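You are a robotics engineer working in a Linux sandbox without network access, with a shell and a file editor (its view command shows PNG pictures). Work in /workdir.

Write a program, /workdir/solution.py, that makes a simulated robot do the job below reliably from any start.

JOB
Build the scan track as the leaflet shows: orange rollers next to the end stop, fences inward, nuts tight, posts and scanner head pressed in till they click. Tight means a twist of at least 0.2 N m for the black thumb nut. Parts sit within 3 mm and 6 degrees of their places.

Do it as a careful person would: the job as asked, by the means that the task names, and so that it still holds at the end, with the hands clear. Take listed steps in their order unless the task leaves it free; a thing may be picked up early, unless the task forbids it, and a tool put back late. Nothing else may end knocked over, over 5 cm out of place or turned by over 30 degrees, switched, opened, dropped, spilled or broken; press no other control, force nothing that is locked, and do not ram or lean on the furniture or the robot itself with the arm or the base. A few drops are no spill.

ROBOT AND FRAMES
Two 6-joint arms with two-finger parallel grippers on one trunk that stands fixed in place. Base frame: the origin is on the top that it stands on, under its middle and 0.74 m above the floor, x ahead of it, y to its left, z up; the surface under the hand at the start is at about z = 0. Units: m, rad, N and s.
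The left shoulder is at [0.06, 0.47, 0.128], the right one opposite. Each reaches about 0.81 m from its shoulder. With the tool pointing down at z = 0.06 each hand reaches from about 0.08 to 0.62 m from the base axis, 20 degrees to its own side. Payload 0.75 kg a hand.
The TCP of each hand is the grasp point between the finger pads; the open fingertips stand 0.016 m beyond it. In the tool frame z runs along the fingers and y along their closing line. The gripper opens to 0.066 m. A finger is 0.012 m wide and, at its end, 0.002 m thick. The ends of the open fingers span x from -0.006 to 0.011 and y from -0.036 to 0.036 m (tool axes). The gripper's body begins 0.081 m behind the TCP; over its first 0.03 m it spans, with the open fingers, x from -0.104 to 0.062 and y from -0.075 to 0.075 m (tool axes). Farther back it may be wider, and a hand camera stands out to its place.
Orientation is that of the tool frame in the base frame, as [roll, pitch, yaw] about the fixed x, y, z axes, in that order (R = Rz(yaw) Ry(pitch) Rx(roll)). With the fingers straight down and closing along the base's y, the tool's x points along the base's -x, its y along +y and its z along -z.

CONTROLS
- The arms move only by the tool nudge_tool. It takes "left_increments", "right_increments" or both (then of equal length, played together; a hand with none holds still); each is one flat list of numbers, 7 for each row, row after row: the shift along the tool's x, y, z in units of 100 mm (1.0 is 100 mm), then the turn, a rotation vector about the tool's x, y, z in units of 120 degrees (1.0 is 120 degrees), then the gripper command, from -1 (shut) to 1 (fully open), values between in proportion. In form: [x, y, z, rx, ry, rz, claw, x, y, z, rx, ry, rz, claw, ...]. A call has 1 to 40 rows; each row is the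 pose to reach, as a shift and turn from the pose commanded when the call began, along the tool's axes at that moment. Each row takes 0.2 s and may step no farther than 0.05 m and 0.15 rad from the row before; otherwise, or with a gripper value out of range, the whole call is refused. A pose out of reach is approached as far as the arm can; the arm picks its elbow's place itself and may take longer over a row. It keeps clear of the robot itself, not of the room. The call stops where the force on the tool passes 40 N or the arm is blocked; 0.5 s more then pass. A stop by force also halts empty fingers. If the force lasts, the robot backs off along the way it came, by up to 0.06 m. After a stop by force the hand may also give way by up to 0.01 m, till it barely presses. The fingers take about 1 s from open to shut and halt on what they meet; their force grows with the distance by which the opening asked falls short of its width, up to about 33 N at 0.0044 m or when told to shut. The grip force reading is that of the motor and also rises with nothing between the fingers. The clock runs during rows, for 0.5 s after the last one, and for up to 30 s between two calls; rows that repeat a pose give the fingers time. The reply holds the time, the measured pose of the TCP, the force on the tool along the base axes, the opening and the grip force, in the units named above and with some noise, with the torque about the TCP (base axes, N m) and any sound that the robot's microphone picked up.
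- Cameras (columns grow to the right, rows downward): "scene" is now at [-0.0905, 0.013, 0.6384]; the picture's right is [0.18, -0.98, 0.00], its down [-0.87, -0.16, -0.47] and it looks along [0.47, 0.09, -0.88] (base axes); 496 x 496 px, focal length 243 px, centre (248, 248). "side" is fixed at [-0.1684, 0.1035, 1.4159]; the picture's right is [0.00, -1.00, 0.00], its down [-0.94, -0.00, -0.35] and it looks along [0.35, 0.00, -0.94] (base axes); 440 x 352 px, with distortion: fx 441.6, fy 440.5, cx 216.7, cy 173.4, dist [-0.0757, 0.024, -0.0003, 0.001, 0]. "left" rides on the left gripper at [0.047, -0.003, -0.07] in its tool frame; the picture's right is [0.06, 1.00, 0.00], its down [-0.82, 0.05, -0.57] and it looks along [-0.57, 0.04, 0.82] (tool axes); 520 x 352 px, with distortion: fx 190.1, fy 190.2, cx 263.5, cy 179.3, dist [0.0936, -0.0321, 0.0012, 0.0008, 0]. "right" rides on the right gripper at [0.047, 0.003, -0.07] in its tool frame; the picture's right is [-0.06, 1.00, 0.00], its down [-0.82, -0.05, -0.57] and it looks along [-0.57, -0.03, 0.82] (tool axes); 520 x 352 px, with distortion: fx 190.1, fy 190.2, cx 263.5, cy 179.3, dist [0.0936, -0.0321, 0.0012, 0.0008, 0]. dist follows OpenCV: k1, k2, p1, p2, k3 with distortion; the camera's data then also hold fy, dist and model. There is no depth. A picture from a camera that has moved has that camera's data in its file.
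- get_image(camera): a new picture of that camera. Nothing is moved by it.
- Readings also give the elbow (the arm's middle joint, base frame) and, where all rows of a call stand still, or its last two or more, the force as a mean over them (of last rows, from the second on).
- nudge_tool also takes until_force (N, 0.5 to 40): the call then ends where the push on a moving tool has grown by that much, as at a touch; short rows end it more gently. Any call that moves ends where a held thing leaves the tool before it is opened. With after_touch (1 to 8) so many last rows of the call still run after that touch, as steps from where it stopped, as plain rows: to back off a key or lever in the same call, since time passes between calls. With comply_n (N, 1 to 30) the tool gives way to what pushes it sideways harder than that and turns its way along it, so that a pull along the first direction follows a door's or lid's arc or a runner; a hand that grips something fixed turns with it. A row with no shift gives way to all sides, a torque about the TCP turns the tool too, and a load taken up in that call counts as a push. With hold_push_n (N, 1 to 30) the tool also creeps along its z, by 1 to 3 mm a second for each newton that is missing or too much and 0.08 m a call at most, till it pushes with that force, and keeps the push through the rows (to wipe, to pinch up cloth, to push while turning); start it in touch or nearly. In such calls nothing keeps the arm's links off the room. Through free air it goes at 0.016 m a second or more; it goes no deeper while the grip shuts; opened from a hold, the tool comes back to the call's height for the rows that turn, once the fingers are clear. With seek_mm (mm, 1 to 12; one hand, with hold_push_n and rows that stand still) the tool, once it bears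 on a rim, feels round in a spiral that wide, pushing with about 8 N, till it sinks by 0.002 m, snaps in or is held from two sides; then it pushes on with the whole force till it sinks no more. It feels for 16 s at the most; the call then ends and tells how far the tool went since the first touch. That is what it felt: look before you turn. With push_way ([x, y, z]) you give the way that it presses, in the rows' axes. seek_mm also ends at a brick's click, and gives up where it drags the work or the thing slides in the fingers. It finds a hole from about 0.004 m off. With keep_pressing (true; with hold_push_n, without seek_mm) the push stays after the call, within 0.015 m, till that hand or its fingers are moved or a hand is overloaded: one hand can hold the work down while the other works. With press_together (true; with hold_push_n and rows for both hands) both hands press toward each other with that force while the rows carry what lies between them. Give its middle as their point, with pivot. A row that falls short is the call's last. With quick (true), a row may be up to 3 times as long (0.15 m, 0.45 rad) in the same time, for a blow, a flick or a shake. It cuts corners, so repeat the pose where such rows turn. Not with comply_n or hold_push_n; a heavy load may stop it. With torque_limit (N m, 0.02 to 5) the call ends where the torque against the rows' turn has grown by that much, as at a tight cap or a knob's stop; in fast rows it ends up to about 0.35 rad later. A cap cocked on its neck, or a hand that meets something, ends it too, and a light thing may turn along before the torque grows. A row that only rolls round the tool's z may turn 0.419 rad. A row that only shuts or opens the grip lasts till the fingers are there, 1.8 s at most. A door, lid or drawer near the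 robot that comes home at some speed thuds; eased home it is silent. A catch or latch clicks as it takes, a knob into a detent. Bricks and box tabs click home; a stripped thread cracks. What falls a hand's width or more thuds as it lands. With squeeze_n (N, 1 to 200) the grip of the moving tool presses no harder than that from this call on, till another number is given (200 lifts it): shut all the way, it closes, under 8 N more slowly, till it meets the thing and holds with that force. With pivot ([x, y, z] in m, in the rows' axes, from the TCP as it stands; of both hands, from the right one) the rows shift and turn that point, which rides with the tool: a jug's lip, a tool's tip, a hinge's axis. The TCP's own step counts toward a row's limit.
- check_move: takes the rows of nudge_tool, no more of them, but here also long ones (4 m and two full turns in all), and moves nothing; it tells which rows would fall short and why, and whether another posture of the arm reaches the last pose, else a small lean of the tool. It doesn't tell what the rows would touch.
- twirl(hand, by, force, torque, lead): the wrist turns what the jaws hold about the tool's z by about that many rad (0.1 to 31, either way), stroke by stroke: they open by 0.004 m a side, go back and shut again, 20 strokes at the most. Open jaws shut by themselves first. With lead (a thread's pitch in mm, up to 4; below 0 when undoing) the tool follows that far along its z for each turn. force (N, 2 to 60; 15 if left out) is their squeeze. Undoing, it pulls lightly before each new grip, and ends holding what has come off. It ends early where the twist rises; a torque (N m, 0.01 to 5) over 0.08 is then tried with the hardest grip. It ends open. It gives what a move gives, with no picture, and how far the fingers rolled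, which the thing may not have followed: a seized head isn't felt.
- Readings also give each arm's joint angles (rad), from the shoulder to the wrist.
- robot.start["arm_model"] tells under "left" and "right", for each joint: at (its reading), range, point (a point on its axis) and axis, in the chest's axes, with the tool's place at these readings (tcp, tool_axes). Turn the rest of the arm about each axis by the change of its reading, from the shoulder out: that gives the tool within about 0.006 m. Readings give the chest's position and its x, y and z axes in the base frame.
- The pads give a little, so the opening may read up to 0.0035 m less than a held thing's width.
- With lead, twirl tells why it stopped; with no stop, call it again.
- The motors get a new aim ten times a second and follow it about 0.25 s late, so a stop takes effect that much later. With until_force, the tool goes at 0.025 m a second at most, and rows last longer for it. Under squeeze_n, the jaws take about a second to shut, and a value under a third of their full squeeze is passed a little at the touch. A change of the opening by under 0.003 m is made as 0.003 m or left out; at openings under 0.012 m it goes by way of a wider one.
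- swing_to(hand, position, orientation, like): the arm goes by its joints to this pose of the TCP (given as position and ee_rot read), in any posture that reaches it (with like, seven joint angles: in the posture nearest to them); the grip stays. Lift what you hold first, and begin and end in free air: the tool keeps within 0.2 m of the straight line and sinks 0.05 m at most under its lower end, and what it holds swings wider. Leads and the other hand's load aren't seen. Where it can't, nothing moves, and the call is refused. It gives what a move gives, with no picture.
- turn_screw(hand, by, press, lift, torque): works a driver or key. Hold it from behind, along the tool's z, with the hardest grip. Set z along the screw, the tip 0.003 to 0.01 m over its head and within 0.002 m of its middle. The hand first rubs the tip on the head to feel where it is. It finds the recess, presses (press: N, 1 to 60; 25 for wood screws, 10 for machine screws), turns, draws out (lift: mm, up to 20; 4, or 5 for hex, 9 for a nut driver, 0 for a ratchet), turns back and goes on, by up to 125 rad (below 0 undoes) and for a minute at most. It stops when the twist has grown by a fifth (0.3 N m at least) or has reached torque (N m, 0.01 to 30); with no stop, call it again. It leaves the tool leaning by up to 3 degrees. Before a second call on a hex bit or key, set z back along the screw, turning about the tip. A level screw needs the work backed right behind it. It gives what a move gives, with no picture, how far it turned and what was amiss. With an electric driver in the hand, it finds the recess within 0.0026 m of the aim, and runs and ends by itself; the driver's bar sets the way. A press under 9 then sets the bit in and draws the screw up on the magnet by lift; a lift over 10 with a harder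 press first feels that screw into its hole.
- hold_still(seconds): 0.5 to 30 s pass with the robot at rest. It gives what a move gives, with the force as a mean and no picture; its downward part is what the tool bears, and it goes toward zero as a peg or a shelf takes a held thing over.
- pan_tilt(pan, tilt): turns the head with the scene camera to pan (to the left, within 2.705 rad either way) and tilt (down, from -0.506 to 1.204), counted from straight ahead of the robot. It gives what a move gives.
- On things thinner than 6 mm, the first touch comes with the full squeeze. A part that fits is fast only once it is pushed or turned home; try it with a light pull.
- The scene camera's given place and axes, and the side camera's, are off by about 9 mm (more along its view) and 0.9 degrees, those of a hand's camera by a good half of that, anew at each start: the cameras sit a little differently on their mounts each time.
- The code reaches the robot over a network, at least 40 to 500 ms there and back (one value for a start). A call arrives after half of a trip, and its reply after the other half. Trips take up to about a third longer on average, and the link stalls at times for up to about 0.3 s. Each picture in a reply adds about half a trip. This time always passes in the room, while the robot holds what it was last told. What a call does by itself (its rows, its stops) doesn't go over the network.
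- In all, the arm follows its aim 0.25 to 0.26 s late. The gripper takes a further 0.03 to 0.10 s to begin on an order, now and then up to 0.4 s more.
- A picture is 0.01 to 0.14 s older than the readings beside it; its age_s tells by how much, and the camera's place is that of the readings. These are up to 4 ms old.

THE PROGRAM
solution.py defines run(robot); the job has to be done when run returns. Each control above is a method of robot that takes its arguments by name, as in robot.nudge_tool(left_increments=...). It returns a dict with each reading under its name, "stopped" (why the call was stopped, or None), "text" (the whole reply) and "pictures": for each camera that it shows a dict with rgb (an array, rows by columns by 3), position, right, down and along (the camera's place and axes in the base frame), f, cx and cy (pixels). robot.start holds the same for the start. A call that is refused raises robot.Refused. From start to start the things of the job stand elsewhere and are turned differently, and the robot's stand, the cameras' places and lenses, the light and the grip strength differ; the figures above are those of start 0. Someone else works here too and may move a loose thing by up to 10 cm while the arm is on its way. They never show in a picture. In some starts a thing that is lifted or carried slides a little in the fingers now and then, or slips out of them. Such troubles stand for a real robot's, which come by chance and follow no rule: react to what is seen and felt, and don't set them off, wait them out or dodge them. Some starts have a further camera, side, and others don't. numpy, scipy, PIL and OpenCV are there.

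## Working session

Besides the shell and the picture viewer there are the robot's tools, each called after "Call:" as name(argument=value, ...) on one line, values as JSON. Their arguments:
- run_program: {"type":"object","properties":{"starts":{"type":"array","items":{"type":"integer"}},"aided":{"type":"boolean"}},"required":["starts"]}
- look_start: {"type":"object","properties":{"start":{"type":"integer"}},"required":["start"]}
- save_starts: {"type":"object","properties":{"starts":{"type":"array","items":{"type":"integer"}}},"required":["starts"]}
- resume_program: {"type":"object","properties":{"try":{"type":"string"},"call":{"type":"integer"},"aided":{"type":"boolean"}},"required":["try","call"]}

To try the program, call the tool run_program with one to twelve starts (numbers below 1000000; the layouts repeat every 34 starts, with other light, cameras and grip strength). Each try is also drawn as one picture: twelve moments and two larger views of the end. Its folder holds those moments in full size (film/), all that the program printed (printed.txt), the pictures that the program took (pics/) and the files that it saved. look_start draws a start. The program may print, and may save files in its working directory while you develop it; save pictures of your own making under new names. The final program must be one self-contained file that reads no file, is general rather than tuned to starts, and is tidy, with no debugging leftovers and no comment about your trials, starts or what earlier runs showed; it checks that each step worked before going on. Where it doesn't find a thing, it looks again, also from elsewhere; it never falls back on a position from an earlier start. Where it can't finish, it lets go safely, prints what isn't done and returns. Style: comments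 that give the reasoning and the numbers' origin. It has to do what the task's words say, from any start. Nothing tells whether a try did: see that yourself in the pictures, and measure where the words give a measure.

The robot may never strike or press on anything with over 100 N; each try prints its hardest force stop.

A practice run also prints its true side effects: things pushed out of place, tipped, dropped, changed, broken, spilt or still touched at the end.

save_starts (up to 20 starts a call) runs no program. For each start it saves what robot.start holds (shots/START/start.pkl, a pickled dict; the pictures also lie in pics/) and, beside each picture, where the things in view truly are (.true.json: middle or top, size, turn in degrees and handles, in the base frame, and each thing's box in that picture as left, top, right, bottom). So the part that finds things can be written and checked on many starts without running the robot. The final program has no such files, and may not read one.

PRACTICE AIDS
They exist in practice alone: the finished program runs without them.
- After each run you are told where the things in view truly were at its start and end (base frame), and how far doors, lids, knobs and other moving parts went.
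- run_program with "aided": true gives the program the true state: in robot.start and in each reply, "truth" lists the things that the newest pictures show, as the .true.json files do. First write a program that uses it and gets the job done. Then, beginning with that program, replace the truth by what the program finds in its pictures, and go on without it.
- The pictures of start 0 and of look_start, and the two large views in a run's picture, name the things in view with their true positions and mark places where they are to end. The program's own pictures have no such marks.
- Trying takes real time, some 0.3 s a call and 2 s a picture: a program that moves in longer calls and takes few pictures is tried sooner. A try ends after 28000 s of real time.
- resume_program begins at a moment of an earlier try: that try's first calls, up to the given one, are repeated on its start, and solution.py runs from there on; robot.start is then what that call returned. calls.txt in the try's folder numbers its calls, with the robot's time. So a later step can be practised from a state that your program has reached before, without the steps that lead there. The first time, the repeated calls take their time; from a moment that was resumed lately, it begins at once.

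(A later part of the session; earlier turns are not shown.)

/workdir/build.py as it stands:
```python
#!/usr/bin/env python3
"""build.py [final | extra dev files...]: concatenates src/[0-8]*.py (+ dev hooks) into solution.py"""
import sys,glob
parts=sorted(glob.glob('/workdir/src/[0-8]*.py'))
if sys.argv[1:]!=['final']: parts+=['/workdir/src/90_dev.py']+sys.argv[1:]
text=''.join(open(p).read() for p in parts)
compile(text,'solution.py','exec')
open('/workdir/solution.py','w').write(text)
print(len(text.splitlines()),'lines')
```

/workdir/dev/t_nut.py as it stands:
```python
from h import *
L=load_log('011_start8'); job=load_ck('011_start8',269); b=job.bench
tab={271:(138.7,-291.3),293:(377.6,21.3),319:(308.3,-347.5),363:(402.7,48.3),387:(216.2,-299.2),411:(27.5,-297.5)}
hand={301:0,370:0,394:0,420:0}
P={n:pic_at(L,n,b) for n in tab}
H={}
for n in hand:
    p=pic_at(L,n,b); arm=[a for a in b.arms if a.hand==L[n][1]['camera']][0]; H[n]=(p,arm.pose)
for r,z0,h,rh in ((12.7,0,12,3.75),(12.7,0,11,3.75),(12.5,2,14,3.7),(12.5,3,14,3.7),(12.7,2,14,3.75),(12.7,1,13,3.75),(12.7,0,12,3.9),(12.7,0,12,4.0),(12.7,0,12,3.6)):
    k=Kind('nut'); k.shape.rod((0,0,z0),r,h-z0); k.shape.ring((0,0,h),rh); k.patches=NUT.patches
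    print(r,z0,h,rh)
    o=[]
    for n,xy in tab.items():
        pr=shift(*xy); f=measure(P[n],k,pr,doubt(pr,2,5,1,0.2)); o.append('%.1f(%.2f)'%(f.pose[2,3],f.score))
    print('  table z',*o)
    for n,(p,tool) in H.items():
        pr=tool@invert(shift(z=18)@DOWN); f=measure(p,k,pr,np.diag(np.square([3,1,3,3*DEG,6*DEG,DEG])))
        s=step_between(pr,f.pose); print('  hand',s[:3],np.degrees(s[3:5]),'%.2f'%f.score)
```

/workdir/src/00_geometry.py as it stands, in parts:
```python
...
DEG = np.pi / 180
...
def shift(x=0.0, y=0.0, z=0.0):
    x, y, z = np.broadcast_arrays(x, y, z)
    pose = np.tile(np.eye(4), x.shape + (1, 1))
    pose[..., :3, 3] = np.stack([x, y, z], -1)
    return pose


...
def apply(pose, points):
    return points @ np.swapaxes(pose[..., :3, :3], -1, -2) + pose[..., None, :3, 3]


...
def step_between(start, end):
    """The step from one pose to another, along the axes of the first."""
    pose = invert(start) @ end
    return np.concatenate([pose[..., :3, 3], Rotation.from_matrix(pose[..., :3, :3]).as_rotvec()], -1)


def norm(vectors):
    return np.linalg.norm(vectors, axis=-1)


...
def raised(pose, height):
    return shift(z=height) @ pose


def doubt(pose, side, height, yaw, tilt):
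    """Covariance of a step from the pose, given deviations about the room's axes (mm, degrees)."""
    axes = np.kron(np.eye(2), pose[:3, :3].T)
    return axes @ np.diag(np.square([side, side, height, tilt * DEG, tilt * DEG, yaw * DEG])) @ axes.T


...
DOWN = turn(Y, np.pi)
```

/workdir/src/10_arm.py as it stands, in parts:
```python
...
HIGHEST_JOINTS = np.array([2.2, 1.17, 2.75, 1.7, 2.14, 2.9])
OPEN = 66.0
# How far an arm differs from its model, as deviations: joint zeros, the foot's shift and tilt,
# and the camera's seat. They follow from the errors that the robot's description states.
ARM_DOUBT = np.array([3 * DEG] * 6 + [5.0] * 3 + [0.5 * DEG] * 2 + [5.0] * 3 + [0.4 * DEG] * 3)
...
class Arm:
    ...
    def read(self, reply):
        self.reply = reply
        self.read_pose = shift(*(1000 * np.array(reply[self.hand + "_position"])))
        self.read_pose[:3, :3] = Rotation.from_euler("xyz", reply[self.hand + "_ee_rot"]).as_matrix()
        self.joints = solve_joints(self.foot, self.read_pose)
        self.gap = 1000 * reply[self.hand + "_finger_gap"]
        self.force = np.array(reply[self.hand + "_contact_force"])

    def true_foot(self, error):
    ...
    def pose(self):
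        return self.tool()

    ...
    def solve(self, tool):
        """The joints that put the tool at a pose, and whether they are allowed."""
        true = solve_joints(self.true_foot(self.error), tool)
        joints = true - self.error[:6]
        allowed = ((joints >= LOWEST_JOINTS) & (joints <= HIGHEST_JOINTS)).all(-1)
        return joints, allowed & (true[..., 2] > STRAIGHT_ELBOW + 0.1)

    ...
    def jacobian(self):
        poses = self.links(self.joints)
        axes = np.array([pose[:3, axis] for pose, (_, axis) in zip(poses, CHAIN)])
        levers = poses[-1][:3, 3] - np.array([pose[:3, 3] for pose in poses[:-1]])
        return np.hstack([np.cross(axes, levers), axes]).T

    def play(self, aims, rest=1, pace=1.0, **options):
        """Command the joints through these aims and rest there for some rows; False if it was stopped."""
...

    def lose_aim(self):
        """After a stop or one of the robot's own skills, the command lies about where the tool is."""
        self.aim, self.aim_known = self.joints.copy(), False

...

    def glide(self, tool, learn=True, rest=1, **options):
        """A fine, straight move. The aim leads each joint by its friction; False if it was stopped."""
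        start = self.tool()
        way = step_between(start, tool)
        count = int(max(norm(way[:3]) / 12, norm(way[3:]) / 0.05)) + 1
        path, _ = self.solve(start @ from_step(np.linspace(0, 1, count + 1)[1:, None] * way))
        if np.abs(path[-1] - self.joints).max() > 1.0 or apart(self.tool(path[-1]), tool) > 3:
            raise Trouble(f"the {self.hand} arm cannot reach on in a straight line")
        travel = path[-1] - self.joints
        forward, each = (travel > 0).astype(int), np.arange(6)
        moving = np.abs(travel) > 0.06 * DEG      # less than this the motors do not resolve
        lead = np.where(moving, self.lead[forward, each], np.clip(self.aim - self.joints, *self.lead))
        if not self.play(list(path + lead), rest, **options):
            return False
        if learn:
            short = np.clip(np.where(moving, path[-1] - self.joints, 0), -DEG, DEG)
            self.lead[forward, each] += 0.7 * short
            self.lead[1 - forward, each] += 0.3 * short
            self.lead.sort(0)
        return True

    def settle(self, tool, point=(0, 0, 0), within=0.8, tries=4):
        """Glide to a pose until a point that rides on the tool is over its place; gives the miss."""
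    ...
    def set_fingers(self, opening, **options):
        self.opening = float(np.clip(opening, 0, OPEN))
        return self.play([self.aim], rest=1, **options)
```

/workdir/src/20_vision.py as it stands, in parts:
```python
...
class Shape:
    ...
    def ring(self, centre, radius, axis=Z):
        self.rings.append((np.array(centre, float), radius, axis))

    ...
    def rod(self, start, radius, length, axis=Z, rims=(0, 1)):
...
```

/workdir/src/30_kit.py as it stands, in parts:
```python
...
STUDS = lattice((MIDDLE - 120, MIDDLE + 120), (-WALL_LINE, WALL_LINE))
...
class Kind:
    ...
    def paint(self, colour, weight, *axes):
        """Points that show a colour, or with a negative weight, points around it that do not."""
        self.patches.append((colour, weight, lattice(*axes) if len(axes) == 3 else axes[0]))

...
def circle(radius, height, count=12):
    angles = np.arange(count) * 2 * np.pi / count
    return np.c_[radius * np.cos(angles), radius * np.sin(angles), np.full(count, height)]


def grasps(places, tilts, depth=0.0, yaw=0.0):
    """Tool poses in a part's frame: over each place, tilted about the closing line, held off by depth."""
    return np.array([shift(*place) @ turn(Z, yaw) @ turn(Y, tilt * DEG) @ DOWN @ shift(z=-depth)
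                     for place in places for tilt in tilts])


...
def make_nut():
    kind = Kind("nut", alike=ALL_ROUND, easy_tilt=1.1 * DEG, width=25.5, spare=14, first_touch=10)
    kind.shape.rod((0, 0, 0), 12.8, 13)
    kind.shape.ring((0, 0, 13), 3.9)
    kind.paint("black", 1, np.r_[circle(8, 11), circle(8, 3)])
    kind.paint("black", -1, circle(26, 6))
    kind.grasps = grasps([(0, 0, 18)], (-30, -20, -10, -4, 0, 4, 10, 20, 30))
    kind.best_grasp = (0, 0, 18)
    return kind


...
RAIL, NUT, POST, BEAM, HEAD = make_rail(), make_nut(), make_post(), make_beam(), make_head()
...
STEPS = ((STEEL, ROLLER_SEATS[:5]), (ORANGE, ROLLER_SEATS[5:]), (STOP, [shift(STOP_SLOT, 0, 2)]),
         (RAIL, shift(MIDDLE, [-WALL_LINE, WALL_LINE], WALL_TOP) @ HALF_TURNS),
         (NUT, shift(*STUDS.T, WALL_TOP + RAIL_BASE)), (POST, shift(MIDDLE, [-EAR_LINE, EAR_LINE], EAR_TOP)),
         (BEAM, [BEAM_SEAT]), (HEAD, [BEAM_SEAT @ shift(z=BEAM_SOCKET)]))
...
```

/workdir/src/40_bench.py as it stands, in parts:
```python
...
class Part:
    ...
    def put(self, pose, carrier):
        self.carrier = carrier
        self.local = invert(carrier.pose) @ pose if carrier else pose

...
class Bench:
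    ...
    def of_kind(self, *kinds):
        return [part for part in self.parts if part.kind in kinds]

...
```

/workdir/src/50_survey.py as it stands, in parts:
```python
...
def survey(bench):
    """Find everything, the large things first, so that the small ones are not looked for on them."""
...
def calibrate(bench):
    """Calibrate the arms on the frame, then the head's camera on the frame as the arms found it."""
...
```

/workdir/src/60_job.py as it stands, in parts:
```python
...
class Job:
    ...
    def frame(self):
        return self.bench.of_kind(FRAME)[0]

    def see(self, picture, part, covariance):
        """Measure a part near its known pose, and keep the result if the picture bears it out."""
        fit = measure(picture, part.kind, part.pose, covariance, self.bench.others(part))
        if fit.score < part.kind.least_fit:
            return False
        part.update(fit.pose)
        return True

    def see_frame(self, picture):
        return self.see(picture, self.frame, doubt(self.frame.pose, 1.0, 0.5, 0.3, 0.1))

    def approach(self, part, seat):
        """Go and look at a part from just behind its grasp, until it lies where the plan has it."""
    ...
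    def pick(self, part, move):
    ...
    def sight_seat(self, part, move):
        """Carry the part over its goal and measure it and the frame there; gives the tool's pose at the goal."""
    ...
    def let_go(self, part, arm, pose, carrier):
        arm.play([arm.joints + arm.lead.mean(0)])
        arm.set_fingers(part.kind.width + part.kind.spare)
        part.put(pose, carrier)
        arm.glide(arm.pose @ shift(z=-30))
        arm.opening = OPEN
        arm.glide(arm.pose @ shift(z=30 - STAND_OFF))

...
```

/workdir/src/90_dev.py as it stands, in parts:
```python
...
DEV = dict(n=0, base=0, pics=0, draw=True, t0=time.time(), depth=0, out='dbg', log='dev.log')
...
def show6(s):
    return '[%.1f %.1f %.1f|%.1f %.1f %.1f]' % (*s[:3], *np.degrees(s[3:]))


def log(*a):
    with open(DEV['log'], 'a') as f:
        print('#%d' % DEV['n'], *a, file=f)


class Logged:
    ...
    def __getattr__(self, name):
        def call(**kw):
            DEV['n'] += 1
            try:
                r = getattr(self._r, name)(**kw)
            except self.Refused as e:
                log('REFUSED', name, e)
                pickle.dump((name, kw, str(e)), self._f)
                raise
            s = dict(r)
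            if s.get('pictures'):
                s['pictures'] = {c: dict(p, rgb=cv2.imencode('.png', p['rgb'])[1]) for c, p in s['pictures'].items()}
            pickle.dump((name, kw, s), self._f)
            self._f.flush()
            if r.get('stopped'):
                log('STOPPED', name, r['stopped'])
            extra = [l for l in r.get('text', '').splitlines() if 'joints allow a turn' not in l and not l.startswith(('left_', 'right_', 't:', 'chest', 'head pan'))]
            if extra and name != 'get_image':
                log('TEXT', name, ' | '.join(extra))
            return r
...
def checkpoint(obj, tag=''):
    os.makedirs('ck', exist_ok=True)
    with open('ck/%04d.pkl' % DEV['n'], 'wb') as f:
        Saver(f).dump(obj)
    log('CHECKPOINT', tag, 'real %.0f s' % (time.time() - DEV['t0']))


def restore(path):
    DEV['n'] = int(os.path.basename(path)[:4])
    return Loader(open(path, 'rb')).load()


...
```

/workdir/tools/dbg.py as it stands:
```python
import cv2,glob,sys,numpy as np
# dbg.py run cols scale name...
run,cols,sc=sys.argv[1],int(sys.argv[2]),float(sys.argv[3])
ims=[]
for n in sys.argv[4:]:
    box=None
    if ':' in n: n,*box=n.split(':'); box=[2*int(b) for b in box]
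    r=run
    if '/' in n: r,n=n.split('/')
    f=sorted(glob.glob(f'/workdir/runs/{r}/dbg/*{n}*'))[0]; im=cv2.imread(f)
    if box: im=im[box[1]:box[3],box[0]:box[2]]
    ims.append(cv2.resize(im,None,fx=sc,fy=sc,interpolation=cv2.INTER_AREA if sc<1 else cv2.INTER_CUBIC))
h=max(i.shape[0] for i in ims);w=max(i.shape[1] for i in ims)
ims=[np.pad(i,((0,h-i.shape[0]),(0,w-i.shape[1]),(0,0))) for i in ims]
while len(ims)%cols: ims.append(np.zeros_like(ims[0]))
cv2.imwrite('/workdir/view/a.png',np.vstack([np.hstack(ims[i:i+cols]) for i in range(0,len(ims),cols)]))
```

```bash
cd /workdir; sed -i 's/for r,z0,h,rh in .*/for r,z0,h,rh in ((12.7,2,13,4),(12.7,3,13,4),(12.7,4,13,4),(12.65,3,13,4.1),(12.6,3,13,4.2)):/' dev/t_nut.py; python3 dev/t_nut.py; sed -n '/CHECKPOINT nut/,$p' runs/011_start5/dev.log | cut -c1-220 | head -16
```

```text
12.7 2 13 4
  table z -0.6(0.65) -0.6(0.68) -0.1(0.59) -0.4(0.63) -0.3(0.64) -0.7(0.64)
  hand [-0.43  0.16  0.35] [ 0.5  -2.21] 0.55
  hand [0.55 0.12 0.25] [ 0.79 -0.53] 0.57
  hand [-0.29 -0.38  0.85] [ 0.27 -1.17] 0.64
  hand [ 1.49 -0.42  0.44] [-0.36 -1.28] 0.58
12.7 3 13 4
  table z 0.1(0.66) -0.3(0.68) 0.7(0.60) -0.1(0.65) 0.2(0.65) -0.2(0.66)
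  hand [-1.17  0.03  1.1 ] [ 0.16 -1.08] 0.57
  hand [-0.31  0.    1.13] [0.57 0.76] 0.59
  hand [-1.29 -0.29  1.88] [0.45 0.23] 0.65
  hand [ 0.51 -0.33  1.43] [-0.21  0.08] 0.59
12.7 4 13 4
  table z 0.7(0.65) 0.1(0.67) 1.2(0.57) 0.3(0.64) 0.6(0.64) 0.3(0.66)
  hand [-1.96 -0.11  1.93] [-0.08 -0.01] 0.58
  hand [-1.36 -0.13  2.24] [0.41 2.28] 0.59
  hand [-2.39 -0.23  3.04] [0.41 1.66] 0.64
  hand [-0.64 -0.24  2.63] [-0.08  1.5 ] 0.57
12.65 3 13 4.1
  table z 0.4(0.67) 0.1(0.67) 1.1(0.60) 0.3(0.64) 0.5(0.65) 0.2(0.67)
  hand [-1.25  0.    1.26] [ 0.23 -1.36] 0.61
  hand [-0.42 -0.02  1.32] [0.48 0.67] 0.62
  hand [-1.42 -0.29  2.08] [0.39 0.21] 0.68
  hand [ 0.43 -0.33  1.54] [-0.15 -0.04] 0.60
12.6 3 13 4.2
  table z 0.8(0.67) 0.5(0.65) 1.4(0.60) 0.7(0.62) 1.0(0.64) 0.6(0.66)
  hand [-1.33 -0.03  1.41] [ 0.15 -1.45] 0.62
  hand [-0.4  -0.06  1.34] [0.34 0.27] 0.62
  hand [-1.48 -0.26  2.19] [0.43 0.06] 0.67
  hand [ 0.33 -0.33  1.7 ] [-0.14 -0.3 ] 0.57
#265 CHECKPOINT nut real 352 s
#265 PLAN nut right cost 10.0 final False (198.3 -288.7 17.7|yaw -112.5 tilt 180.0) (150.0 -50.0 18.0|yaw 180.0 tilt 180.0)
#268   fit nut (197.1 -286.5 -0.9|yaw 67.5 tilt 0.3) moved [1.6 2.0 -0.6|-0.1 -0.3 -0.0] sd [0.4 0.2 1.0|0.6 0.7 2.5] score 0.53 col 1.00 n 93
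#270   pick 30 [ 0.37  0.43 -0.19] [ 1.3 -0.6  1.4]
#271   pick 10 [-0.   -0.83 -0.14] [-0.6  0.9  0.9]
#272   pick 0 [ 0.03 -0.16  1.08] [ 0.1 -0.2  7.2]
#273   closed 23.7 32.7 [0.1 0.9 -1.1|0.1 -0.1 -0.1] [-1.  -1.3  9.9]
#274   lifted 23.7 [-0.5  0.1 -2.9]
#276   fit nut (152.7 -52.5 20.3|yaw 0.1 tilt 2.9) moved [2.1 0.3 -1.7|0.1 -2.9 0.0] sd [0.4 0.2 0.6|0.9 1.0 0.8] score 0.57 col 0.88 n 77
#277   over 11 [-0.97  0.82 -4.06] [0.8 0.9 4.1|0.2 -0.1 -0.1]
#279   over 6 [-0.13 -0.77 -0.97] [0.1 -0.7 1.0|0.3 0.1 -0.0]
#280   down 1.0 [ 0.13 -1.17  0.63] [-0.6  0.6  1.6]
#281   down -4.0 [-0.01 -0.76 -2.87] [-0.6 -2.4  5.4]
#286   fit nut (149.3 -51.5 -2.3|yaw -0.0 tilt 1.5) moved [-0.7 -1.5 -2.3|0.0 -1.5 -0.0] sd [0.4 0.2 1.2|1.1 1.2 1.5] score 0.54 col 1.00 n 85
#286 PLAN nut left cost 14.8 final False (148.9 -51.5 15.6|yaw -45.6 tilt 148.9) (150.0 -50.0 18.0|yaw -45.0 tilt 150.0)
#287 Traceback (most recent call last):
```

```bash
cd /workdir; python3 - <<'E'
def sub(p,a,b):
    s=open(p).read(); assert s.count(a)==1,(p,a,s.count(a)); open(p,'w').write(s.replace(a,b))
sub('src/30_kit.py','''    kind.shape.rod((0, 0, 0), 12.8, 13)
    kind.shape.ring((0, 0, 13), 3.9)
    kind.paint("black", 1, np.r_[circle(8, 11), circle(8, 3)])''','''    kind.shape.rod((0, 0, 3), 12.7, 10)     # twelve-sided; its 3 mm hub lies hidden below
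    kind.shape.ring((0, 0, 13), 4.1)
    kind.paint("black", 1, np.r_[circle(8, 11), circle(8, 5)])''')
sub('src/30_kit.py','''grasps([(0, 0, 18)], (-30, -20, -10, -4, 0, 4, 10, 20, 30))
    kind.best_grasp = (0, 0, 18)''','''grasps([(0, 0, 19)], (-30, -20, -10, -4, 0, 4, 10, 20, 30))
    kind.best_grasp = (0, 0, 19)''')
sub('src/10_arm.py','''        self.force = np.array(reply[self.hand + "_contact_force"])
''','''        self.force = np.array(reply.get(self.hand + "_mean force", reply[self.hand + "_contact_force"]))
        self.twist = -np.dot(reply[self.hand + "_torque"], self.read_pose[:3, Z])       # N m against a forward roll
''')
sub('src/10_arm.py','''    def lose_aim(self):''','''    def roll(self, wrist, step=0.41, **options):
        """Turn only the last joint, to this angle; False if it was stopped. Such a row may turn 0.419 rad."""
        angle = wrist - self.aim[5]
        rows = np.zeros((min(int(abs(angle) / step) + 2, 40), 7))
        rows[:, 5] = np.minimum(np.arange(1, len(rows) + 1) / (len(rows) - 1), 1) * angle / (120 * DEG)
        rows[:, 6] = 2 * self.opening / OPEN - 1
        self.read(self.robot.nudge_tool(**{self.hand + "_increments": rows.ravel().tolist()}, **options))
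        self.aim = np.r_[self.aim[:5], wrist]
        if self.reply["stopped"]:
            self.lose_aim()
        return not self.reply["stopped"]

    def lose_aim(self):''')
E
cat > dev/e_nut.py <<'E'


def experiment(robot):
    job, part, arm, tool = restore('../011_start8/ck/0307.pkl')
    arm.read(robot.start)
    seat = job.frame.pose @ shift(*STUDS[np.argmin(norm(apply(job.frame.pose, np.c_[STUDS, np.zeros(4)])[:, :2] - arm.pose[:2, 3]))], 45)
    def tell(tag):
        log(tag, 'q6 %.2f aim %.2f' % (arm.joints[5], arm.aim[5]), 'tcp', arm.pose[:3, 3] - seat[:3, 3], 'F', arm.force, 'twist %.2f gap %.1f' % (arm.twist, arm.gap), 't', arm.reply['t'])
    tell('start')
    arm.glide(raised(tool, 5), learn=False); tell('eased')
    centre = seat @ shift(z=20) @ DOWN
    for stroke in range(14):
        free = arm.roll(2.8, torque_limit=0.2); tell('rolled %d' % stroke)
        if not free:
            arm.play([arm.aim]); tell('rest')
            arm.roll(min(arm.aim[5] + 0.05, 2.9), step=0.01); tell('more')
            arm.roll(min(arm.aim[5] + 0.05, 2.9), step=0.01); tell('more')
            if arm.twist > 0.3: break
        arm.set_fingers(36); tell('open')
        arm.roll(-2.8)
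        q = arm.solve(centre)[0]; q[5] = -2.8
        arm.settle(arm.tool(q), tries=2); tell('back')
        arm.set_fingers(0); tell('shut')
    arm.roll(arm.aim[5] - 0.05)
    arm.set_fingers(40)
    arm.glide(arm.pose @ shift(z=-60))
    picture = job.bench.picture(arm.hand)
    job.see_frame(picture)
    part.put(seat, job.frame)
    job.see(picture, part, doubt(part.pose, 2, 3, 1.5, 1.5))
E
python3 build.py dev/e_nut.py
```

```text
1644 lines
```

Call:
resume_program(try="011_start8", call=307)

```text
start 8: the program ran to its end; ended at 618 s after 78 calls; force stops 1, the hardest at 40 N; side effects: none; picture: runs/012_start8/film.png
truly, at the start (base frame, m): track frame middle [0.233, -0.047, 0.03], turned -94.0 degrees; steel roller middle [0.178, 0.24, 0.024], turned -180.0 degrees; steel roller middle [0.268, 0.24, 0.024], turned 0.0 degrees; steel roller middle [0.316, 0.24, 0.024], turned -180.0 degrees; steel roller middle [0.406, 0.24, 0.024], turned 0.0 degrees; steel roller middle [0.454, 0.24, 0.024], turned -180.0 degrees; brake roller middle [0.222, 0.24, 0.024], turned 0.0 degrees; brake roller middle [0.36, 0.24, 0.024], turned 0.0 degrees; end stop middle [0.498, -0.404, 0.033], turned 64.0 degrees; guide rail middle [0.406, -0.061, 0.015], turned -93.0 degrees; guide rail middle [0.462, -0.03, 0.015], turned -91.0 degrees; arch beam middle [0.343, -0.537, 0.008], turned -177.0 degrees; black thumb nut middle [0.024, -0.299, 0.007], turned 82.0 degrees; black thumb nut middle [0.135, -0.293, 0.007], turned -162.0 degrees; black thumb nut middle [0.213, -0.3, 0.007], turned -171.0 degrees; black thumb nut middle [0.305, -0.349, 0.007], turned 102.0 degrees
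truly, at the end (base frame, m): track frame middle [0.233, -0.047, 0.03], turned -94.0 degrees; steel roller middle [0.245, 0.111, 0.038], turned -94.0 degrees; steel roller middle [0.243, 0.064, 0.038], turned 86.0 degrees; steel roller middle [0.238, 0.016, 0.038], turned -94.0 degrees; steel roller middle [0.229, -0.08, 0.038], turned 86.0 degrees; steel roller middle [0.234, -0.031, 0.038], turned -94.0 degrees; brake roller middle [0.226, -0.127, 0.038], turned 86.0 degrees; brake roller middle [0.223, -0.175, 0.038], turned -94.0 degrees; end stop middle [0.22, -0.215, 0.04], turned 86.0 degrees; guide rail middle [0.158, -0.027, 0.06], turned -94.0 degrees; guide rail middle [0.311, -0.036, 0.06], turned 86.0 degrees; arch beam middle [0.343, -0.537, 0.008], turned -177.0 degrees; black thumb nut middle [0.024, -0.299, 0.007], turned 82.0 degrees; black thumb nut middle [0.319, 0.082, 0.057], turned -76.0 degrees; black thumb nut middle [0.213, -0.3, 0.007], turned -171.0 degrees; black thumb nut middle [0.305, -0.349, 0.007], turned 102.0 degrees
```

```bash
cd /workdir; cut -c1-260 runs/012_start8/dev.log
```

```text
#307 start q6 0.71 aim 0.71 tcp [ 0.22 -0.82 25.45] F [ 0.7 -1.8 11.9] twist -0.03 gap 24.6 t 486.4
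#308 eased q6 0.71 aim 0.71 tcp [ 0.21 -0.82 25.55] F [-0.7 -1.5  4.2] twist -0.04 gap 24.6 t 487.4
#309 rolled 0 q6 2.79 aim 2.80 tcp [-0.52  0.58 25.  ] F [-2.4  1.5  2.2] twist 0.11 gap 24.6 t 489.5
#310 open q6 2.79 aim 2.80 tcp [ 0.28  0.68 24.4 ] F [-0.96  0.12  1.48] twist 0.06 gap 35.8 t 490.8
#313 back q6 -2.80 aim -2.80 tcp [ 0.13  0.33 18.72] F [ 1.3 -0.4  1.7] twist -0.03 gap 35.8 t 496.5
#314 STOPPED nudge_tool stopped in row 1 (left hand): the force on the tool passed its limit at 40 N (the readings are from after the stop); the commanded pose is now the measured one
#314 TEXT nudge_tool stops so far: 1, the hardest at 40 N | stopped in row 1 (left hand): the force on the tool passed its limit at 40 N (the readings are from after the stop); the commanded pose is now the measured one
#314 shut q6 -2.80 aim -2.80 tcp [ 0.13  0.64 18.03] F [ 0.19 -0.05  2.44] twist 0.06 gap 22.4 t 497.5
#315 STOPPED nudge_tool stopped in row 3 (left hand): the torque grew by the amount asked; the commanded pose is now the measured one
#315 TEXT nudge_tool stops so far: 1, the hardest at 40 N | stopped in row 3 (left hand): the torque grew by the amount asked; the commanded pose is now the measured one
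#315 rolled 1 q6 -2.29 aim -2.29 tcp [ 0.32  0.55 18.01] F [-0.3 -1.8  0.4] twist -0.16 gap 22.1 t 498.7
#316 TEXT nudge_tool stops so far: 1, the hardest at 40 N
#316 rest q6 -2.30 aim -2.29 tcp [ 0.33  0.55 18.03] F [ 0.6  -0.74  0.88] twist -0.11 gap 22.1 t 499.8
#317 TEXT nudge_tool stops so far: 1, the hardest at 40 N
#317 more q6 -2.28 aim -2.24 tcp [ 0.32  0.55 18.01] F [-0.7  0.5 -0.7] twist 0.15 gap 22.1 t 501.6
#318 TEXT nudge_tool stops so far: 1, the hardest at 40 N
#318 more q6 -2.23 aim -2.19 tcp [ 0.32  0.55 18.01] F [-1.   1.5  0.8] twist 0.27 gap 22.1 t 503.5
#319 TEXT nudge_tool stops so far: 1, the hardest at 40 N
#319 open q6 -2.22 aim -2.19 tcp [-2.6   0.12 18.4 ] F [-3.33  2.79  2.49] twist 0.08 gap 35.8 t 504.9
#320 TEXT nudge_tool stops so far: 1, the hardest at 40 N
#321 TEXT nudge_tool stops so far: 1, the hardest at 40 N
#322 TEXT nudge_tool stops so far: 1, the hardest at 40 N
#322 back q6 -2.81 aim -2.78 tcp [ 1.14  0.1  24.34] F [-0.8  0.9  0.4] twist 0.05 gap 35.8 t 508.6
#323 TEXT nudge_tool stops so far: 1, the hardest at 40 N
#323 shut q6 -2.81 aim -2.78 tcp [ 1.16 -1.18 24.17] F [ 1.17 -0.51  3.34] twist 0.07 gap 24.0 t 509.9
#324 TEXT nudge_tool stops so far: 1, the hardest at 40 N
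#324 rolled 2 q6 2.76 aim 2.80 tcp [ 2.06 -0.47 23.17] F [ 3.1 -2.1  4.3] twist 0.09 gap 23.7 t 513.5
#325 TEXT nudge_tool stops so far: 1, the hardest at 40 N
#325 open q6 2.77 aim 2.80 tcp [ 0.24 -0.19 22.95] F [-0.05  0.96  1.29] twist 0.01 gap 35.8 t 514.8
#326 TEXT nudge_tool stops so far: 1, the hardest at 40 N
#327 TEXT nudge_tool stops so far: 1, the hardest at 40 N
#328 TEXT nudge_tool stops so far: 1, the hardest at 40 N
#328 back q6 -2.80 aim -2.77 tcp [-0.47 -0.08 20.44] F [0.5 0.8 1.3] twist 0.11 gap 35.8 t 520.5
#329 TEXT nudge_tool stops so far: 1, the hardest at 40 N
#329 shut q6 -2.80 aim -2.77 tcp [ 0.32  0.44 20.02] F [ 1.08 -0.76  2.55] twist 0.03 gap 23.4 t 521.8
#330 TEXT nudge_tool stops so far: 1, the hardest at 40 N
#330 rolled 3 q6 2.77 aim 2.80 tcp [ 0.53  0.14 19.12] F [ 1.7 -1.6  0.1] twist 0.10 gap 23.4 t 525.4
#331 TEXT nudge_tool stops so far: 1, the hardest at 40 N
#331 open q6 2.77 aim 2.80 tcp [-0.9   1.61 18.99] F [-0.84  1.18 -0.26] twist 0.01 gap 36.2 t 526.7
#332 TEXT nudge_tool stops so far: 1, the hardest at 40 N
#333 TEXT nudge_tool stops so far: 1, the hardest at 40 N
#334 TEXT nudge_tool stops so far: 1, the hardest at 40 N
#334 back q6 -2.80 aim -2.77 tcp [-0.45 -0.26 19.15] F [ 0.6 -0.6  2. ] twist 0.02 gap 36.2 t 532.4
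#335 TEXT nudge_tool stops so far: 1, the hardest at 40 N
#335 shut q6 -2.80 aim -2.77 tcp [ 0.25  0.64 19.15] F [ 1.13 -0.45  2.  ] twist -0.01 gap 23.0 t 533.9
#336 TEXT nudge_tool stops so far: 1, the hardest at 40 N
#336 rolled 4 q6 2.76 aim 2.80 tcp [ 0.24  0.43 18.03] F [-0.1  0.1  3. ] twist 0.13 gap 23.0 t 537.5
#337 TEXT nudge_tool stops so far: 1, the hardest at 40 N
#337 open q6 2.77 aim 2.80 tcp [-1.14 -0.89 18.16] F [ 0.43 -1.39  2.79] twist 0.09 gap 35.8 t 538.8
#338 TEXT nudge_tool stops so far: 1, the hardest at 40 N
#339 TEXT nudge_tool stops so far: 1, the hardest at 40 N
#340 TEXT nudge_tool stops so far: 1, the hardest at 40 N
#340 back q6 -2.80 aim -2.77 tcp [-0.57 -0.97 21.84] F [ 2.2 -3.7 -0.9] twist 0.00 gap 35.8 t 544.5
#341 TEXT nudge_tool stops so far: 1, the hardest at 40 N
#341 shut q6 -2.80 aim -2.77 tcp [ 0.34  0.12 22.15] F [ 1.61 -4.   -0.05] twist 0.03 gap 23.0 t 545.8
#342 TEXT nudge_tool stops so far: 1, the hardest at 40 N
#342 rolled 5 q6 2.77 aim 2.80 tcp [ 0.45  0.23 21.07] F [ 1.2 -4.  -0.9] twist 0.06 gap 23.0 t 549.4
#343 TEXT nudge_tool stops so far: 1, the hardest at 40 N
#343 open q6 2.76 aim 2.80 tcp [ 0.63  1.13 21.24] F [ 1.33 -2.42 -2.01] twist 0.01 gap 35.8 t 550.7
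#344 TEXT nudge_tool stops so far: 1, the hardest at 40 N
#345 TEXT nudge_tool stops so far: 1, the hardest at 40 N
#346 TEXT nudge_tool stops so far: 1, the hardest at 40 N
#346 back q6 -2.81 aim -2.79 tcp [-0.76  0.01 19.34] F [-1.8  0.4  1.3] twist -0.06 gap 35.8 t 556.6
#347 TEXT nudge_tool stops so far: 1, the hardest at 40 N
#347 shut q6 -2.81 aim -2.79 tcp [ 0.66 -0.07 19.15] F [ 1.19 -0.37  3.23] twist -0.02 gap 23.4 t 557.9
#348 TEXT nudge_tool stops so far: 1, the hardest at 40 N
#348 rolled 6 q6 2.77 aim 2.80 tcp [ 1.06 -0.16 18.25] F [ 1.5 -1.5  1.3] twist 0.08 gap 23.0 t 561.5
#349 TEXT nudge_tool stops so far: 1, the hardest at 40 N
#349 open q6 2.77 aim 2.80 tcp [-0.27  0.82 18.02] F [0.41 0.5  1.51] twist 0.03 gap 36.2 t 562.8
#350 TEXT nudge_tool stops so far: 1, the hardest at 40 N
#351 TEXT nudge_tool stops so far: 1, the hardest at 40 N
#352 TEXT nudge_tool stops so far: 1, the hardest at 40 N
#352 back q6 -2.80 aim -2.76 tcp [-0.36 -1.66 20.74] F [-2.1  3.   0.3] twist -0.04 gap 36.2 t 568.6
#353 TEXT nudge_tool stops so far: 1, the hardest at 40 N
#353 shut q6 -2.80 aim -2.76 tcp [ 0.73 -0.95 20.32] F [-1.95  4.16 -0.16] twist -0.01 gap 23.0 t 569.8
#354 TEXT nudge_tool stops so far: 1, the hardest at 40 N
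#354 rolled 7 q6 2.77 aim 2.80 tcp [ 1.63 -0.45 19.22] F [-1.6  3.1  0.9] twist 0.06 gap 23.0 t 573.5
#355 TEXT nudge_tool stops so far: 1, the hardest at 40 N
#355 open q6 2.77 aim 2.80 tcp [ 1.55 -1.15 19.13] F [-1.31  2.7  -0.24] twist 0.05 gap 36.2 t 574.7
#356 TEXT nudge_tool stops so far: 1, the hardest at 40 N
#357 TEXT nudge_tool stops so far: 1, the hardest at 40 N
#358 TEXT nudge_tool stops so far: 1, the hardest at 40 N
#358 back q6 -2.80 aim -2.77 tcp [-1.09  1.51 19.41] F [-2.5  3.8 -0.6] twist 0.08 gap 36.2 t 580.5
#359 TEXT nudge_tool stops so far: 1, the hardest at 40 N
#359 shut q6 -2.80 aim -2.77 tcp [ 0.41  0.61 20.1 ] F [-1.57  3.32  0.61] twist 0.04 gap 23.4 t 581.9
#360 STOPPED nudge_tool stopped in row 7 (left hand): the torque grew by the amount asked; the commanded pose is now the measured one
#360 TEXT nudge_tool stops so far: 1, the hardest at 40 N | stopped in row 7 (left hand): the torque grew by the amount asked; the commanded pose is now the measured one
#360 rolled 8 q6 -0.91 aim -0.91 tcp [-0.7   0.31 19.69] F [0.8 0.3 3.1] twist -0.50 gap 23.4 t 583.8
#361 TEXT nudge_tool stops so far: 1, the hardest at 40 N
#361 rest q6 -0.93 aim -0.91 tcp [-0.7   0.31 19.68] F [0.49 0.16 2.75] twist -0.36 gap 23.4 t 584.9
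#362 TEXT nudge_tool stops so far: 1, the hardest at 40 N
#362 more q6 -0.90 aim -0.86 tcp [-0.48  0.4  19.72] F [-2.   2.6 -0.2] twist 0.12 gap 23.0 t 587.0
#363 TEXT nudge_tool stops so far: 1, the hardest at 40 N
#363 more q6 -0.86 aim -0.81 tcp [-0.27  0.3  19.72] F [-0.2  0.6  0.3] twist 0.22 gap 23.0 t 589.0
#364 TEXT nudge_tool stops so far: 1, the hardest at 40 N
#364 open q6 -0.85 aim -0.81 tcp [ 0.43  0.31 19.62] F [-0.03  0.02  0.41] twist -0.01 gap 35.8 t 590.5
#365 TEXT nudge_tool stops so far: 1, the hardest at 40 N
#366 TEXT nudge_tool stops so far: 1, the hardest at 40 N
#367 TEXT nudge_tool stops so far: 1, the hardest at 40 N
#367 back q6 -2.80 aim -2.76 tcp [ 0.23 -0.06 20.03] F [-2.3  1.7  0.1] twist 0.03 gap 35.8 t 594.4
#368 TEXT nudge_tool stops so far: 1, the hardest at 40 N
#368 shut q6 -2.80 aim -2.76 tcp [ 0.23 -0.07 20.32] F [-2.64  4.27 -0.08] twist 0.10 gap 25.0 t 595.7
#369 STOPPED nudge_tool stopped in row 3 (left hand): the torque grew by the amount asked; the commanded pose is now the measured one
#369 TEXT nudge_tool stops so far: 1, the hardest at 40 N | stopped in row 3 (left hand): the torque grew by the amount asked; the commanded pose is now the measured one
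#369 rolled 9 q6 -2.26 aim -2.26 tcp [-2.48 -8.45 20.54] F [ 3.9 -7.3 -0.8] twist -0.36 gap 20.8 t 596.9
#370 TEXT nudge_tool stops so far: 1, the hardest at 40 N
#370 rest q6 -2.28 aim -2.26 tcp [-2.17 -9.15 21.05] F [ 2.52 -6.54 -1.22] twist -0.29 gap 19.8 t 598.0
#371 TEXT nudge_tool stops so far: 1, the hardest at 40 N
#371 more q6 -2.25 aim -2.21 tcp [-2.57 -9.45 21.14] F [ 1.2 -4.8 -4.3] twist -0.08 gap 19.2 t 599.8
#372 TEXT nudge_tool stops so far: 1, the hardest at 40 N
#372 more q6 -2.19 aim -2.16 tcp [-3.68 -9.75 20.95] F [ 2.4 -6.3 -1.1] twist -0.04 gap 18.2 t 601.7
#373 TEXT nudge_tool stops so far: 1, the hardest at 40 N
#373 open q6 -2.19 aim -2.16 tcp [-1.33 -3.86 19.48] F [ 1.52 -3.09 -0.53] twist 0.02 gap 36.2 t 603.1
#374 TEXT nudge_tool stops so far: 1, the hardest at 40 N
#375 TEXT nudge_tool stops so far: 1, the hardest at 40 N
#376 TEXT nudge_tool stops so far: 1, the hardest at 40 N
#376 back q6 -2.81 aim -2.79 tcp [ 0.66  3.82 19.84] F [-1.4  3.3 -0.9] twist -0.05 gap 36.2 t 606.5
#377 TEXT nudge_tool stops so far: 1, the hardest at 40 N
#377 shut q6 -2.81 aim -2.79 tcp [-0.53  3.01 19.86] F [-2.94  5.44  0.11] twist -0.11 gap 25.0 t 607.7
#378 STOPPED nudge_tool stopped in row 3 (left hand): the torque grew by the amount asked; the commanded pose is now the measured one
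#378 TEXT nudge_tool stops so far: 1, the hardest at 40 N | stopped in row 3 (left hand): the torque grew by the amount asked; the commanded pose is now the measured one
#378 rolled 10 q6 -2.31 aim -2.31 tcp [ 0.24 -2.06 19.63] F [ 1.4 -2.9 -0.4] twist -0.24 gap 23.0 t 609.0
#379 TEXT nudge_tool stops so far: 1, the hardest at 40 N
#379 rest q6 -2.32 aim -2.31 tcp [ 0.24 -1.96 19.63] F [ 1.78 -3.66 -1.49] twist -0.12 gap 23.0 t 610.0
#380 TEXT nudge_tool stops so far: 1, the hardest at 40 N
#380 more q6 -2.29 aim -2.26 tcp [ 0.24 -1.87 19.63] F [ 0.9 -5.  -2.2] twist 0.46 gap 23.0 t 611.9
#381 TEXT nudge_tool stops so far: 1, the hardest at 40 N
#381 more q6 -2.25 aim -2.21 tcp [ 0.15 -2.07 19.65] F [-0.2 -3.6 -3. ] twist 0.51 gap 23.4 t 613.7
#382 TEXT nudge_tool stops so far: 1, the hardest at 40 N
#383 TEXT nudge_tool stops so far: 1, the hardest at 40 N
#384 TEXT nudge_tool stops so far: 1, the hardest at 40 N
#385   fit frame (233.9 -44.4 4.9|yaw -94.2 tilt 0.2) moved [-0.2 -0.1 0.2|-0.0 0.0 0.0] sd [0.3 0.5 0.4|0.1 0.1 0.1] score 0.55 col 0.17 n 69
#385   fit nut (319.6 84.7 51.2|yaw -94.2 tilt 1.4) moved [-0.3 -0.1 1.4|-0.4 1.2 -0.0] sd [0.4 0.2 1.0|1.2 1.2 1.5] score 0.56 col 0.18 n 103
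#385 END real 554 s
```

```bash
cd /workdir
python3 - <<'E'
def sub(p,a,b):
    s=open(p).read(); assert s.count(a)==1,(p,a,s.count(a)); open(p,'w').write(s.replace(a,b))
sub('src/10_arm.py','''OPEN = 66.0
''','''OPEN = 66.0
STIFFNESS = np.array([43, 265, 227, 10, 90, 10])       # N m/rad: each joint's torque against its lag, as measured
''')
sub('src/10_arm.py','''    def glide(self, tool, learn=True, rest=1, **options):''','''    def glide(self, tool, learn=True, rest=1, push=0.0, **options):''')
sub('src/10_arm.py','''        if not self.play(list(path + lead), rest, **options):''','''        lead -= push * self.jacobian()[Z] / 1000 / STIFFNESS
        if not self.play(list(path + lead), rest, **options):''')
sub('src/90_dev.py',"""if 'joints allow a turn' not in l and not l.startswith(('left_',""","""if 'joints allow a turn' not in l and not l.startswith(('stops so far', 'stopped in', 'left_',""")
E
cat > dev/e_post.py <<'E'


def experiment(robot):
    job = Job(robot)
    survey(job.bench); calibrate(job.bench); survey(job.bench)
    DEV['draw'] = True
    for kind, seats in STEPS[5:]:
        for seat in seats:
            checkpoint(job, kind.name)
            part = [p for p in job.bench.of_kind(kind) if not p.seated][0]
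            move = job.approach(part, seat)
            assert move.final
            job.pick(part, move)
            goal, tool = job.sight_seat(part, move)
            arm, point, touch = move.arm, part.local[:3, 3], kind.first_touch
            where = lambda: (apply(arm.pose, point[None]) - apply(tool, point[None]))[0]
            hits = []
            offs = [(0, 0), (2, 0), (-2, 0), (0, 2), (0, -2), (3.2, 0), (-3.2, 0), (0, 3.2), (0, -3.2)]
            for k, off in enumerate(offs + [None]):
                if off is None:
                    off = np.mean(hits, 0)[:2] if hits else (0, 0)
                t = shift(*off) @ tool
                if k: arm.glide(raised(arm.pose, touch + 5 - where()[2]), learn=False)
                arm.settle(raised(t, touch + 3), point, tries=3, within=0.5)
                a = where()
                arm.glide(raised(t, touch - 2), learn=False)
                b, fb = where(), arm.force
                arm.glide(raised(arm.pose, -3), learn=False, push=4 if fb[2] > 4 else 0)
                c, fc = where(), arm.force
                if c[2] < touch - 3: hits.append(c)
                log('PECK', np.array(off), a, b, '%.0f' % fb[2], c, fc)
            if where()[2] > touch - 3:
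                log('NOT IN'); return
            for _ in range(8):
                arm.glide(raised(arm.pose, -4), learn=False)
                log('  down', where(), arm.force)
                if arm.force[2] > 6: break
            if kind is not BEAM:
                for push in range(8, 36, 4):
                    arm.glide(raised(arm.pose, -0.5), learn=False, push=push, rest=2)
                    log('  press', push, where(), arm.force, arm.gap)
                    if 'click' in arm.reply['text'] or arm.force[2] > 33: break
            job.let_go(part, arm, goal, move.carrier)
            picture = job.bench.picture(arm.hand)
            job.see_frame(picture)
            job.see(picture, part, doubt(part.pose, 2, 2.5, 1.5, 1.5))
            log('RESULT', part.kind.name, show6(step_between(seat, part.local)))
            part.local, part.seated = seat, True
E
python3 build.py dev/e_post.py
```

```text
1664 lines
```

Call:
run_program(starts=[8,5,0])

```text
start 8: the program ran to its end; ended at 291 s after 195 calls; force stops 0; side effects: track post1 is still touched; picture: runs/013_start8/film.png
truly, at the start (base frame, m): track frame middle [0.233, -0.047, 0.03], turned -94.0 degrees; steel roller middle [0.178, 0.24, 0.024], turned -180.0 degrees; steel roller middle [0.268, 0.24, 0.024], turned 0.0 degrees; steel roller middle [0.316, 0.24, 0.024], turned -180.0 degrees; steel roller middle [0.406, 0.24, 0.024], turned 0.0 degrees; steel roller middle [0.454, 0.24, 0.024], turned -180.0 degrees; brake roller middle [0.222, 0.24, 0.024], turned 0.0 degrees; brake roller middle [0.36, 0.24, 0.024], turned 0.0 degrees; end stop middle [0.498, -0.404, 0.033], turned 64.0 degrees; guide rail middle [0.406, -0.061, 0.015], turned -93.0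 degrees; guide rail middle [0.462, -0.03, 0.015], turned -91.0 degrees; arch beam middle [0.343, -0.537, 0.008], turned -177.0 degrees; black thumb nut middle [0.024, -0.299, 0.007], turned 82.0 degrees; black thumb nut middle [0.135, -0.293, 0.007], turned -162.0 degrees; black thumb nut middle [0.213, -0.3, 0.007], turned -171.0 degrees; black thumb nut middle [0.305, -0.349, 0.007], turned 102.0 degrees
truly, at the end (base frame, m): track frame middle [0.233, -0.047, 0.03], turned -94.0 degrees; steel roller middle [0.178, 0.24, 0.024], turned -180.0 degrees; steel roller middle [0.268, 0.24, 0.024], turned 0.0 degrees; steel roller middle [0.316, 0.24, 0.024], turned -180.0 degrees; steel roller middle [0.406, 0.24, 0.024], turned 0.0 degrees; steel roller middle [0.454, 0.24, 0.024], turned -180.0 degrees; brake roller middle [0.222, 0.24, 0.024], turned 0.0 degrees; brake roller middle [0.36, 0.24, 0.024], turned 0.0 degrees; end stop middle [0.498, -0.404, 0.033], turned 64.0 degrees; guide rail middle [0.406, -0.061, 0.015], turned -93.0 degrees; guide rail middle [0.462, -0.03, 0.015], turned -91.0 degrees; arch beam middle [0.343, -0.537, 0.008], turned -177.0 degrees; black thumb nut middle [0.024, -0.299, 0.007], turned 82.0 degrees; black thumb nut middle [0.135, -0.293, 0.007], turned -162.0 degrees; black thumb nut middle [0.213, -0.3, 0.007], turned -171.0 degrees; black thumb nut middle [0.305, -0.349, 0.007], turned 102.0 degrees

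start 5: the program ran to its end; ended at 185 s after 109 calls; force stops 0; side effects: track post0 is still touched; picture: runs/013_start5/film.png
truly, at the start (base frame, m): track frame middle [0.35, 0.04, 0.03], turned -90.0 degrees; steel roller middle [0.278, 0.34, 0.024], turned 180.0 degrees; steel roller middle [0.368, 0.34, 0.024], turned 0.0 degrees; steel roller middle [0.416, 0.34, 0.024], turned 180.0 degrees; steel roller middle [0.506, 0.34, 0.024], turned 0.0 degrees; steel roller middle [0.554, 0.34, 0.024], turned 180.0 degrees; brake roller middle [0.322, 0.34, 0.024], turned 0.0 degrees; brake roller middle [0.46, 0.34, 0.024], turned 0.0 degrees; end stop middle [0.599, -0.375, 0.033], turned 15.0 degrees; guide rail middle [0.148, 0.118, 0.015], turned -90.0 degrees; guide rail middle [0.555, 0.055, 0.015], turned -89.0 degrees; arch beam middle [0.408, -0.332, 0.008], turned -86.0 degrees; black thumb nut middle [0.13, -0.139, 0.007], turned -37.0 degrees; black thumb nut middle [0.187, -0.291, 0.007], turned -126.0 degrees; black thumb nut middle [0.234, -0.213, 0.007], turned 111.0 degrees; black thumb nut middle [0.345, -0.185, 0.007], turned 26.0 degrees
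truly, at the end (base frame, m): track frame middle [0.35, 0.04, 0.03], turned -90.0 degrees; steel roller middle [0.278, 0.34, 0.024], turned 180.0 degrees; steel roller middle [0.368, 0.34, 0.024], turned 0.0 degrees; steel roller middle [0.416, 0.34, 0.024], turned 180.0 degrees; steel roller middle [0.506, 0.34, 0.024], turned 0.0 degrees; steel roller middle [0.554, 0.34, 0.024], turned 180.0 degrees; brake roller middle [0.322, 0.34, 0.024], turned 0.0 degrees; brake roller middle [0.46, 0.34, 0.024], turned 0.0 degrees; end stop middle [0.599, -0.375, 0.033], turned 15.0 degrees; guide rail middle [0.148, 0.118, 0.015], turned -90.0 degrees; guide rail middle [0.555, 0.055, 0.015], turned -89.0 degrees; arch beam middle [0.408, -0.332, 0.008], turned -86.0 degrees; black thumb nut middle [0.13, -0.139, 0.007], turned -37.0 degrees; black thumb nut middle [0.187, -0.291, 0.007], turned -126.0 degrees; black thumb nut middle [0.234, -0.213, 0.007], turned 111.0 degrees; black thumb nut middle [0.345, -0.185, 0.007], turned 26.0 degrees

start 0: the program ran to its end; ended at 285 s after 194 calls; force stops 1, the hardest at 46 N; side effects: track post1 is still touched; picture: runs/013_start0/film.png
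truly, at the start (base frame, m): track frame middle [0.235, 0.196, 0.03], turned -180.0 degrees; steel roller middle [0.278, 0.44, 0.024], turned 180.0 degrees; steel roller middle [0.368, 0.44, 0.024], turned 0.0 degrees; steel roller middle [0.416, 0.44, 0.024], turned 180.0 degrees; steel roller middle [0.506, 0.44, 0.024], turned 0.0 degrees; steel roller middle [0.554, 0.44, 0.024], turned 180.0 degrees; brake roller middle [0.322, 0.44, 0.024], turned 0.0 degrees; brake roller middle [0.46, 0.44, 0.024], turned 0.0 degrees; end stop middle [0.573, -0.184, 0.033], turned -1.0 degrees; guide rail middle [0.469, 0.107, 0.015], turned -86.0 degrees; guide rail middle [0.529, 0.113, 0.015], turned -88.0 degrees; arch beam middle [0.406, -0.198, 0.008], turned -84.0 degrees; black thumb nut middle [0.207, -0.054, 0.007], turned -62.0 degrees; black thumb nut middle [0.205, -0.135, 0.007], turned 141.0 degrees; black thumb nut middle [0.348, -0.028, 0.007], turned 139.0 degrees; black thumb nut middle [0.267, -0.176, 0.007], turned 81.0 degrees
truly, at the end (base frame, m): track frame middle [0.235, 0.196, 0.03], turned -180.0 degrees; steel roller middle [0.278, 0.44, 0.024], turned 180.0 degrees; steel roller middle [0.368, 0.44, 0.024], turned 0.0 degrees; steel roller middle [0.416, 0.44, 0.024], turned 180.0 degrees; steel roller middle [0.506, 0.44, 0.024], turned 0.0 degrees; steel roller middle [0.554, 0.44, 0.024], turned 180.0 degrees; brake roller middle [0.322, 0.44, 0.024], turned 0.0 degrees; brake roller middle [0.46, 0.44, 0.024], turned 0.0 degrees; end stop middle [0.573, -0.184, 0.033], turned -1.0 degrees; guide rail middle [0.469, 0.107, 0.015], turned -86.0 degrees; guide rail middle [0.529, 0.113, 0.015], turned -88.0 degrees; arch beam middle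 [0.406, -0.198, 0.008], turned -84.0 degrees; black thumb nut middle [0.207, -0.054, 0.007], turned -62.0 degrees; black thumb nut middle [0.205, -0.135, 0.007], turned 141.0 degrees; black thumb nut middle [0.348, -0.028, 0.007], turned 139.0 degrees; black thumb nut middle [0.267, -0.176, 0.007], turned 81.0 degrees
```

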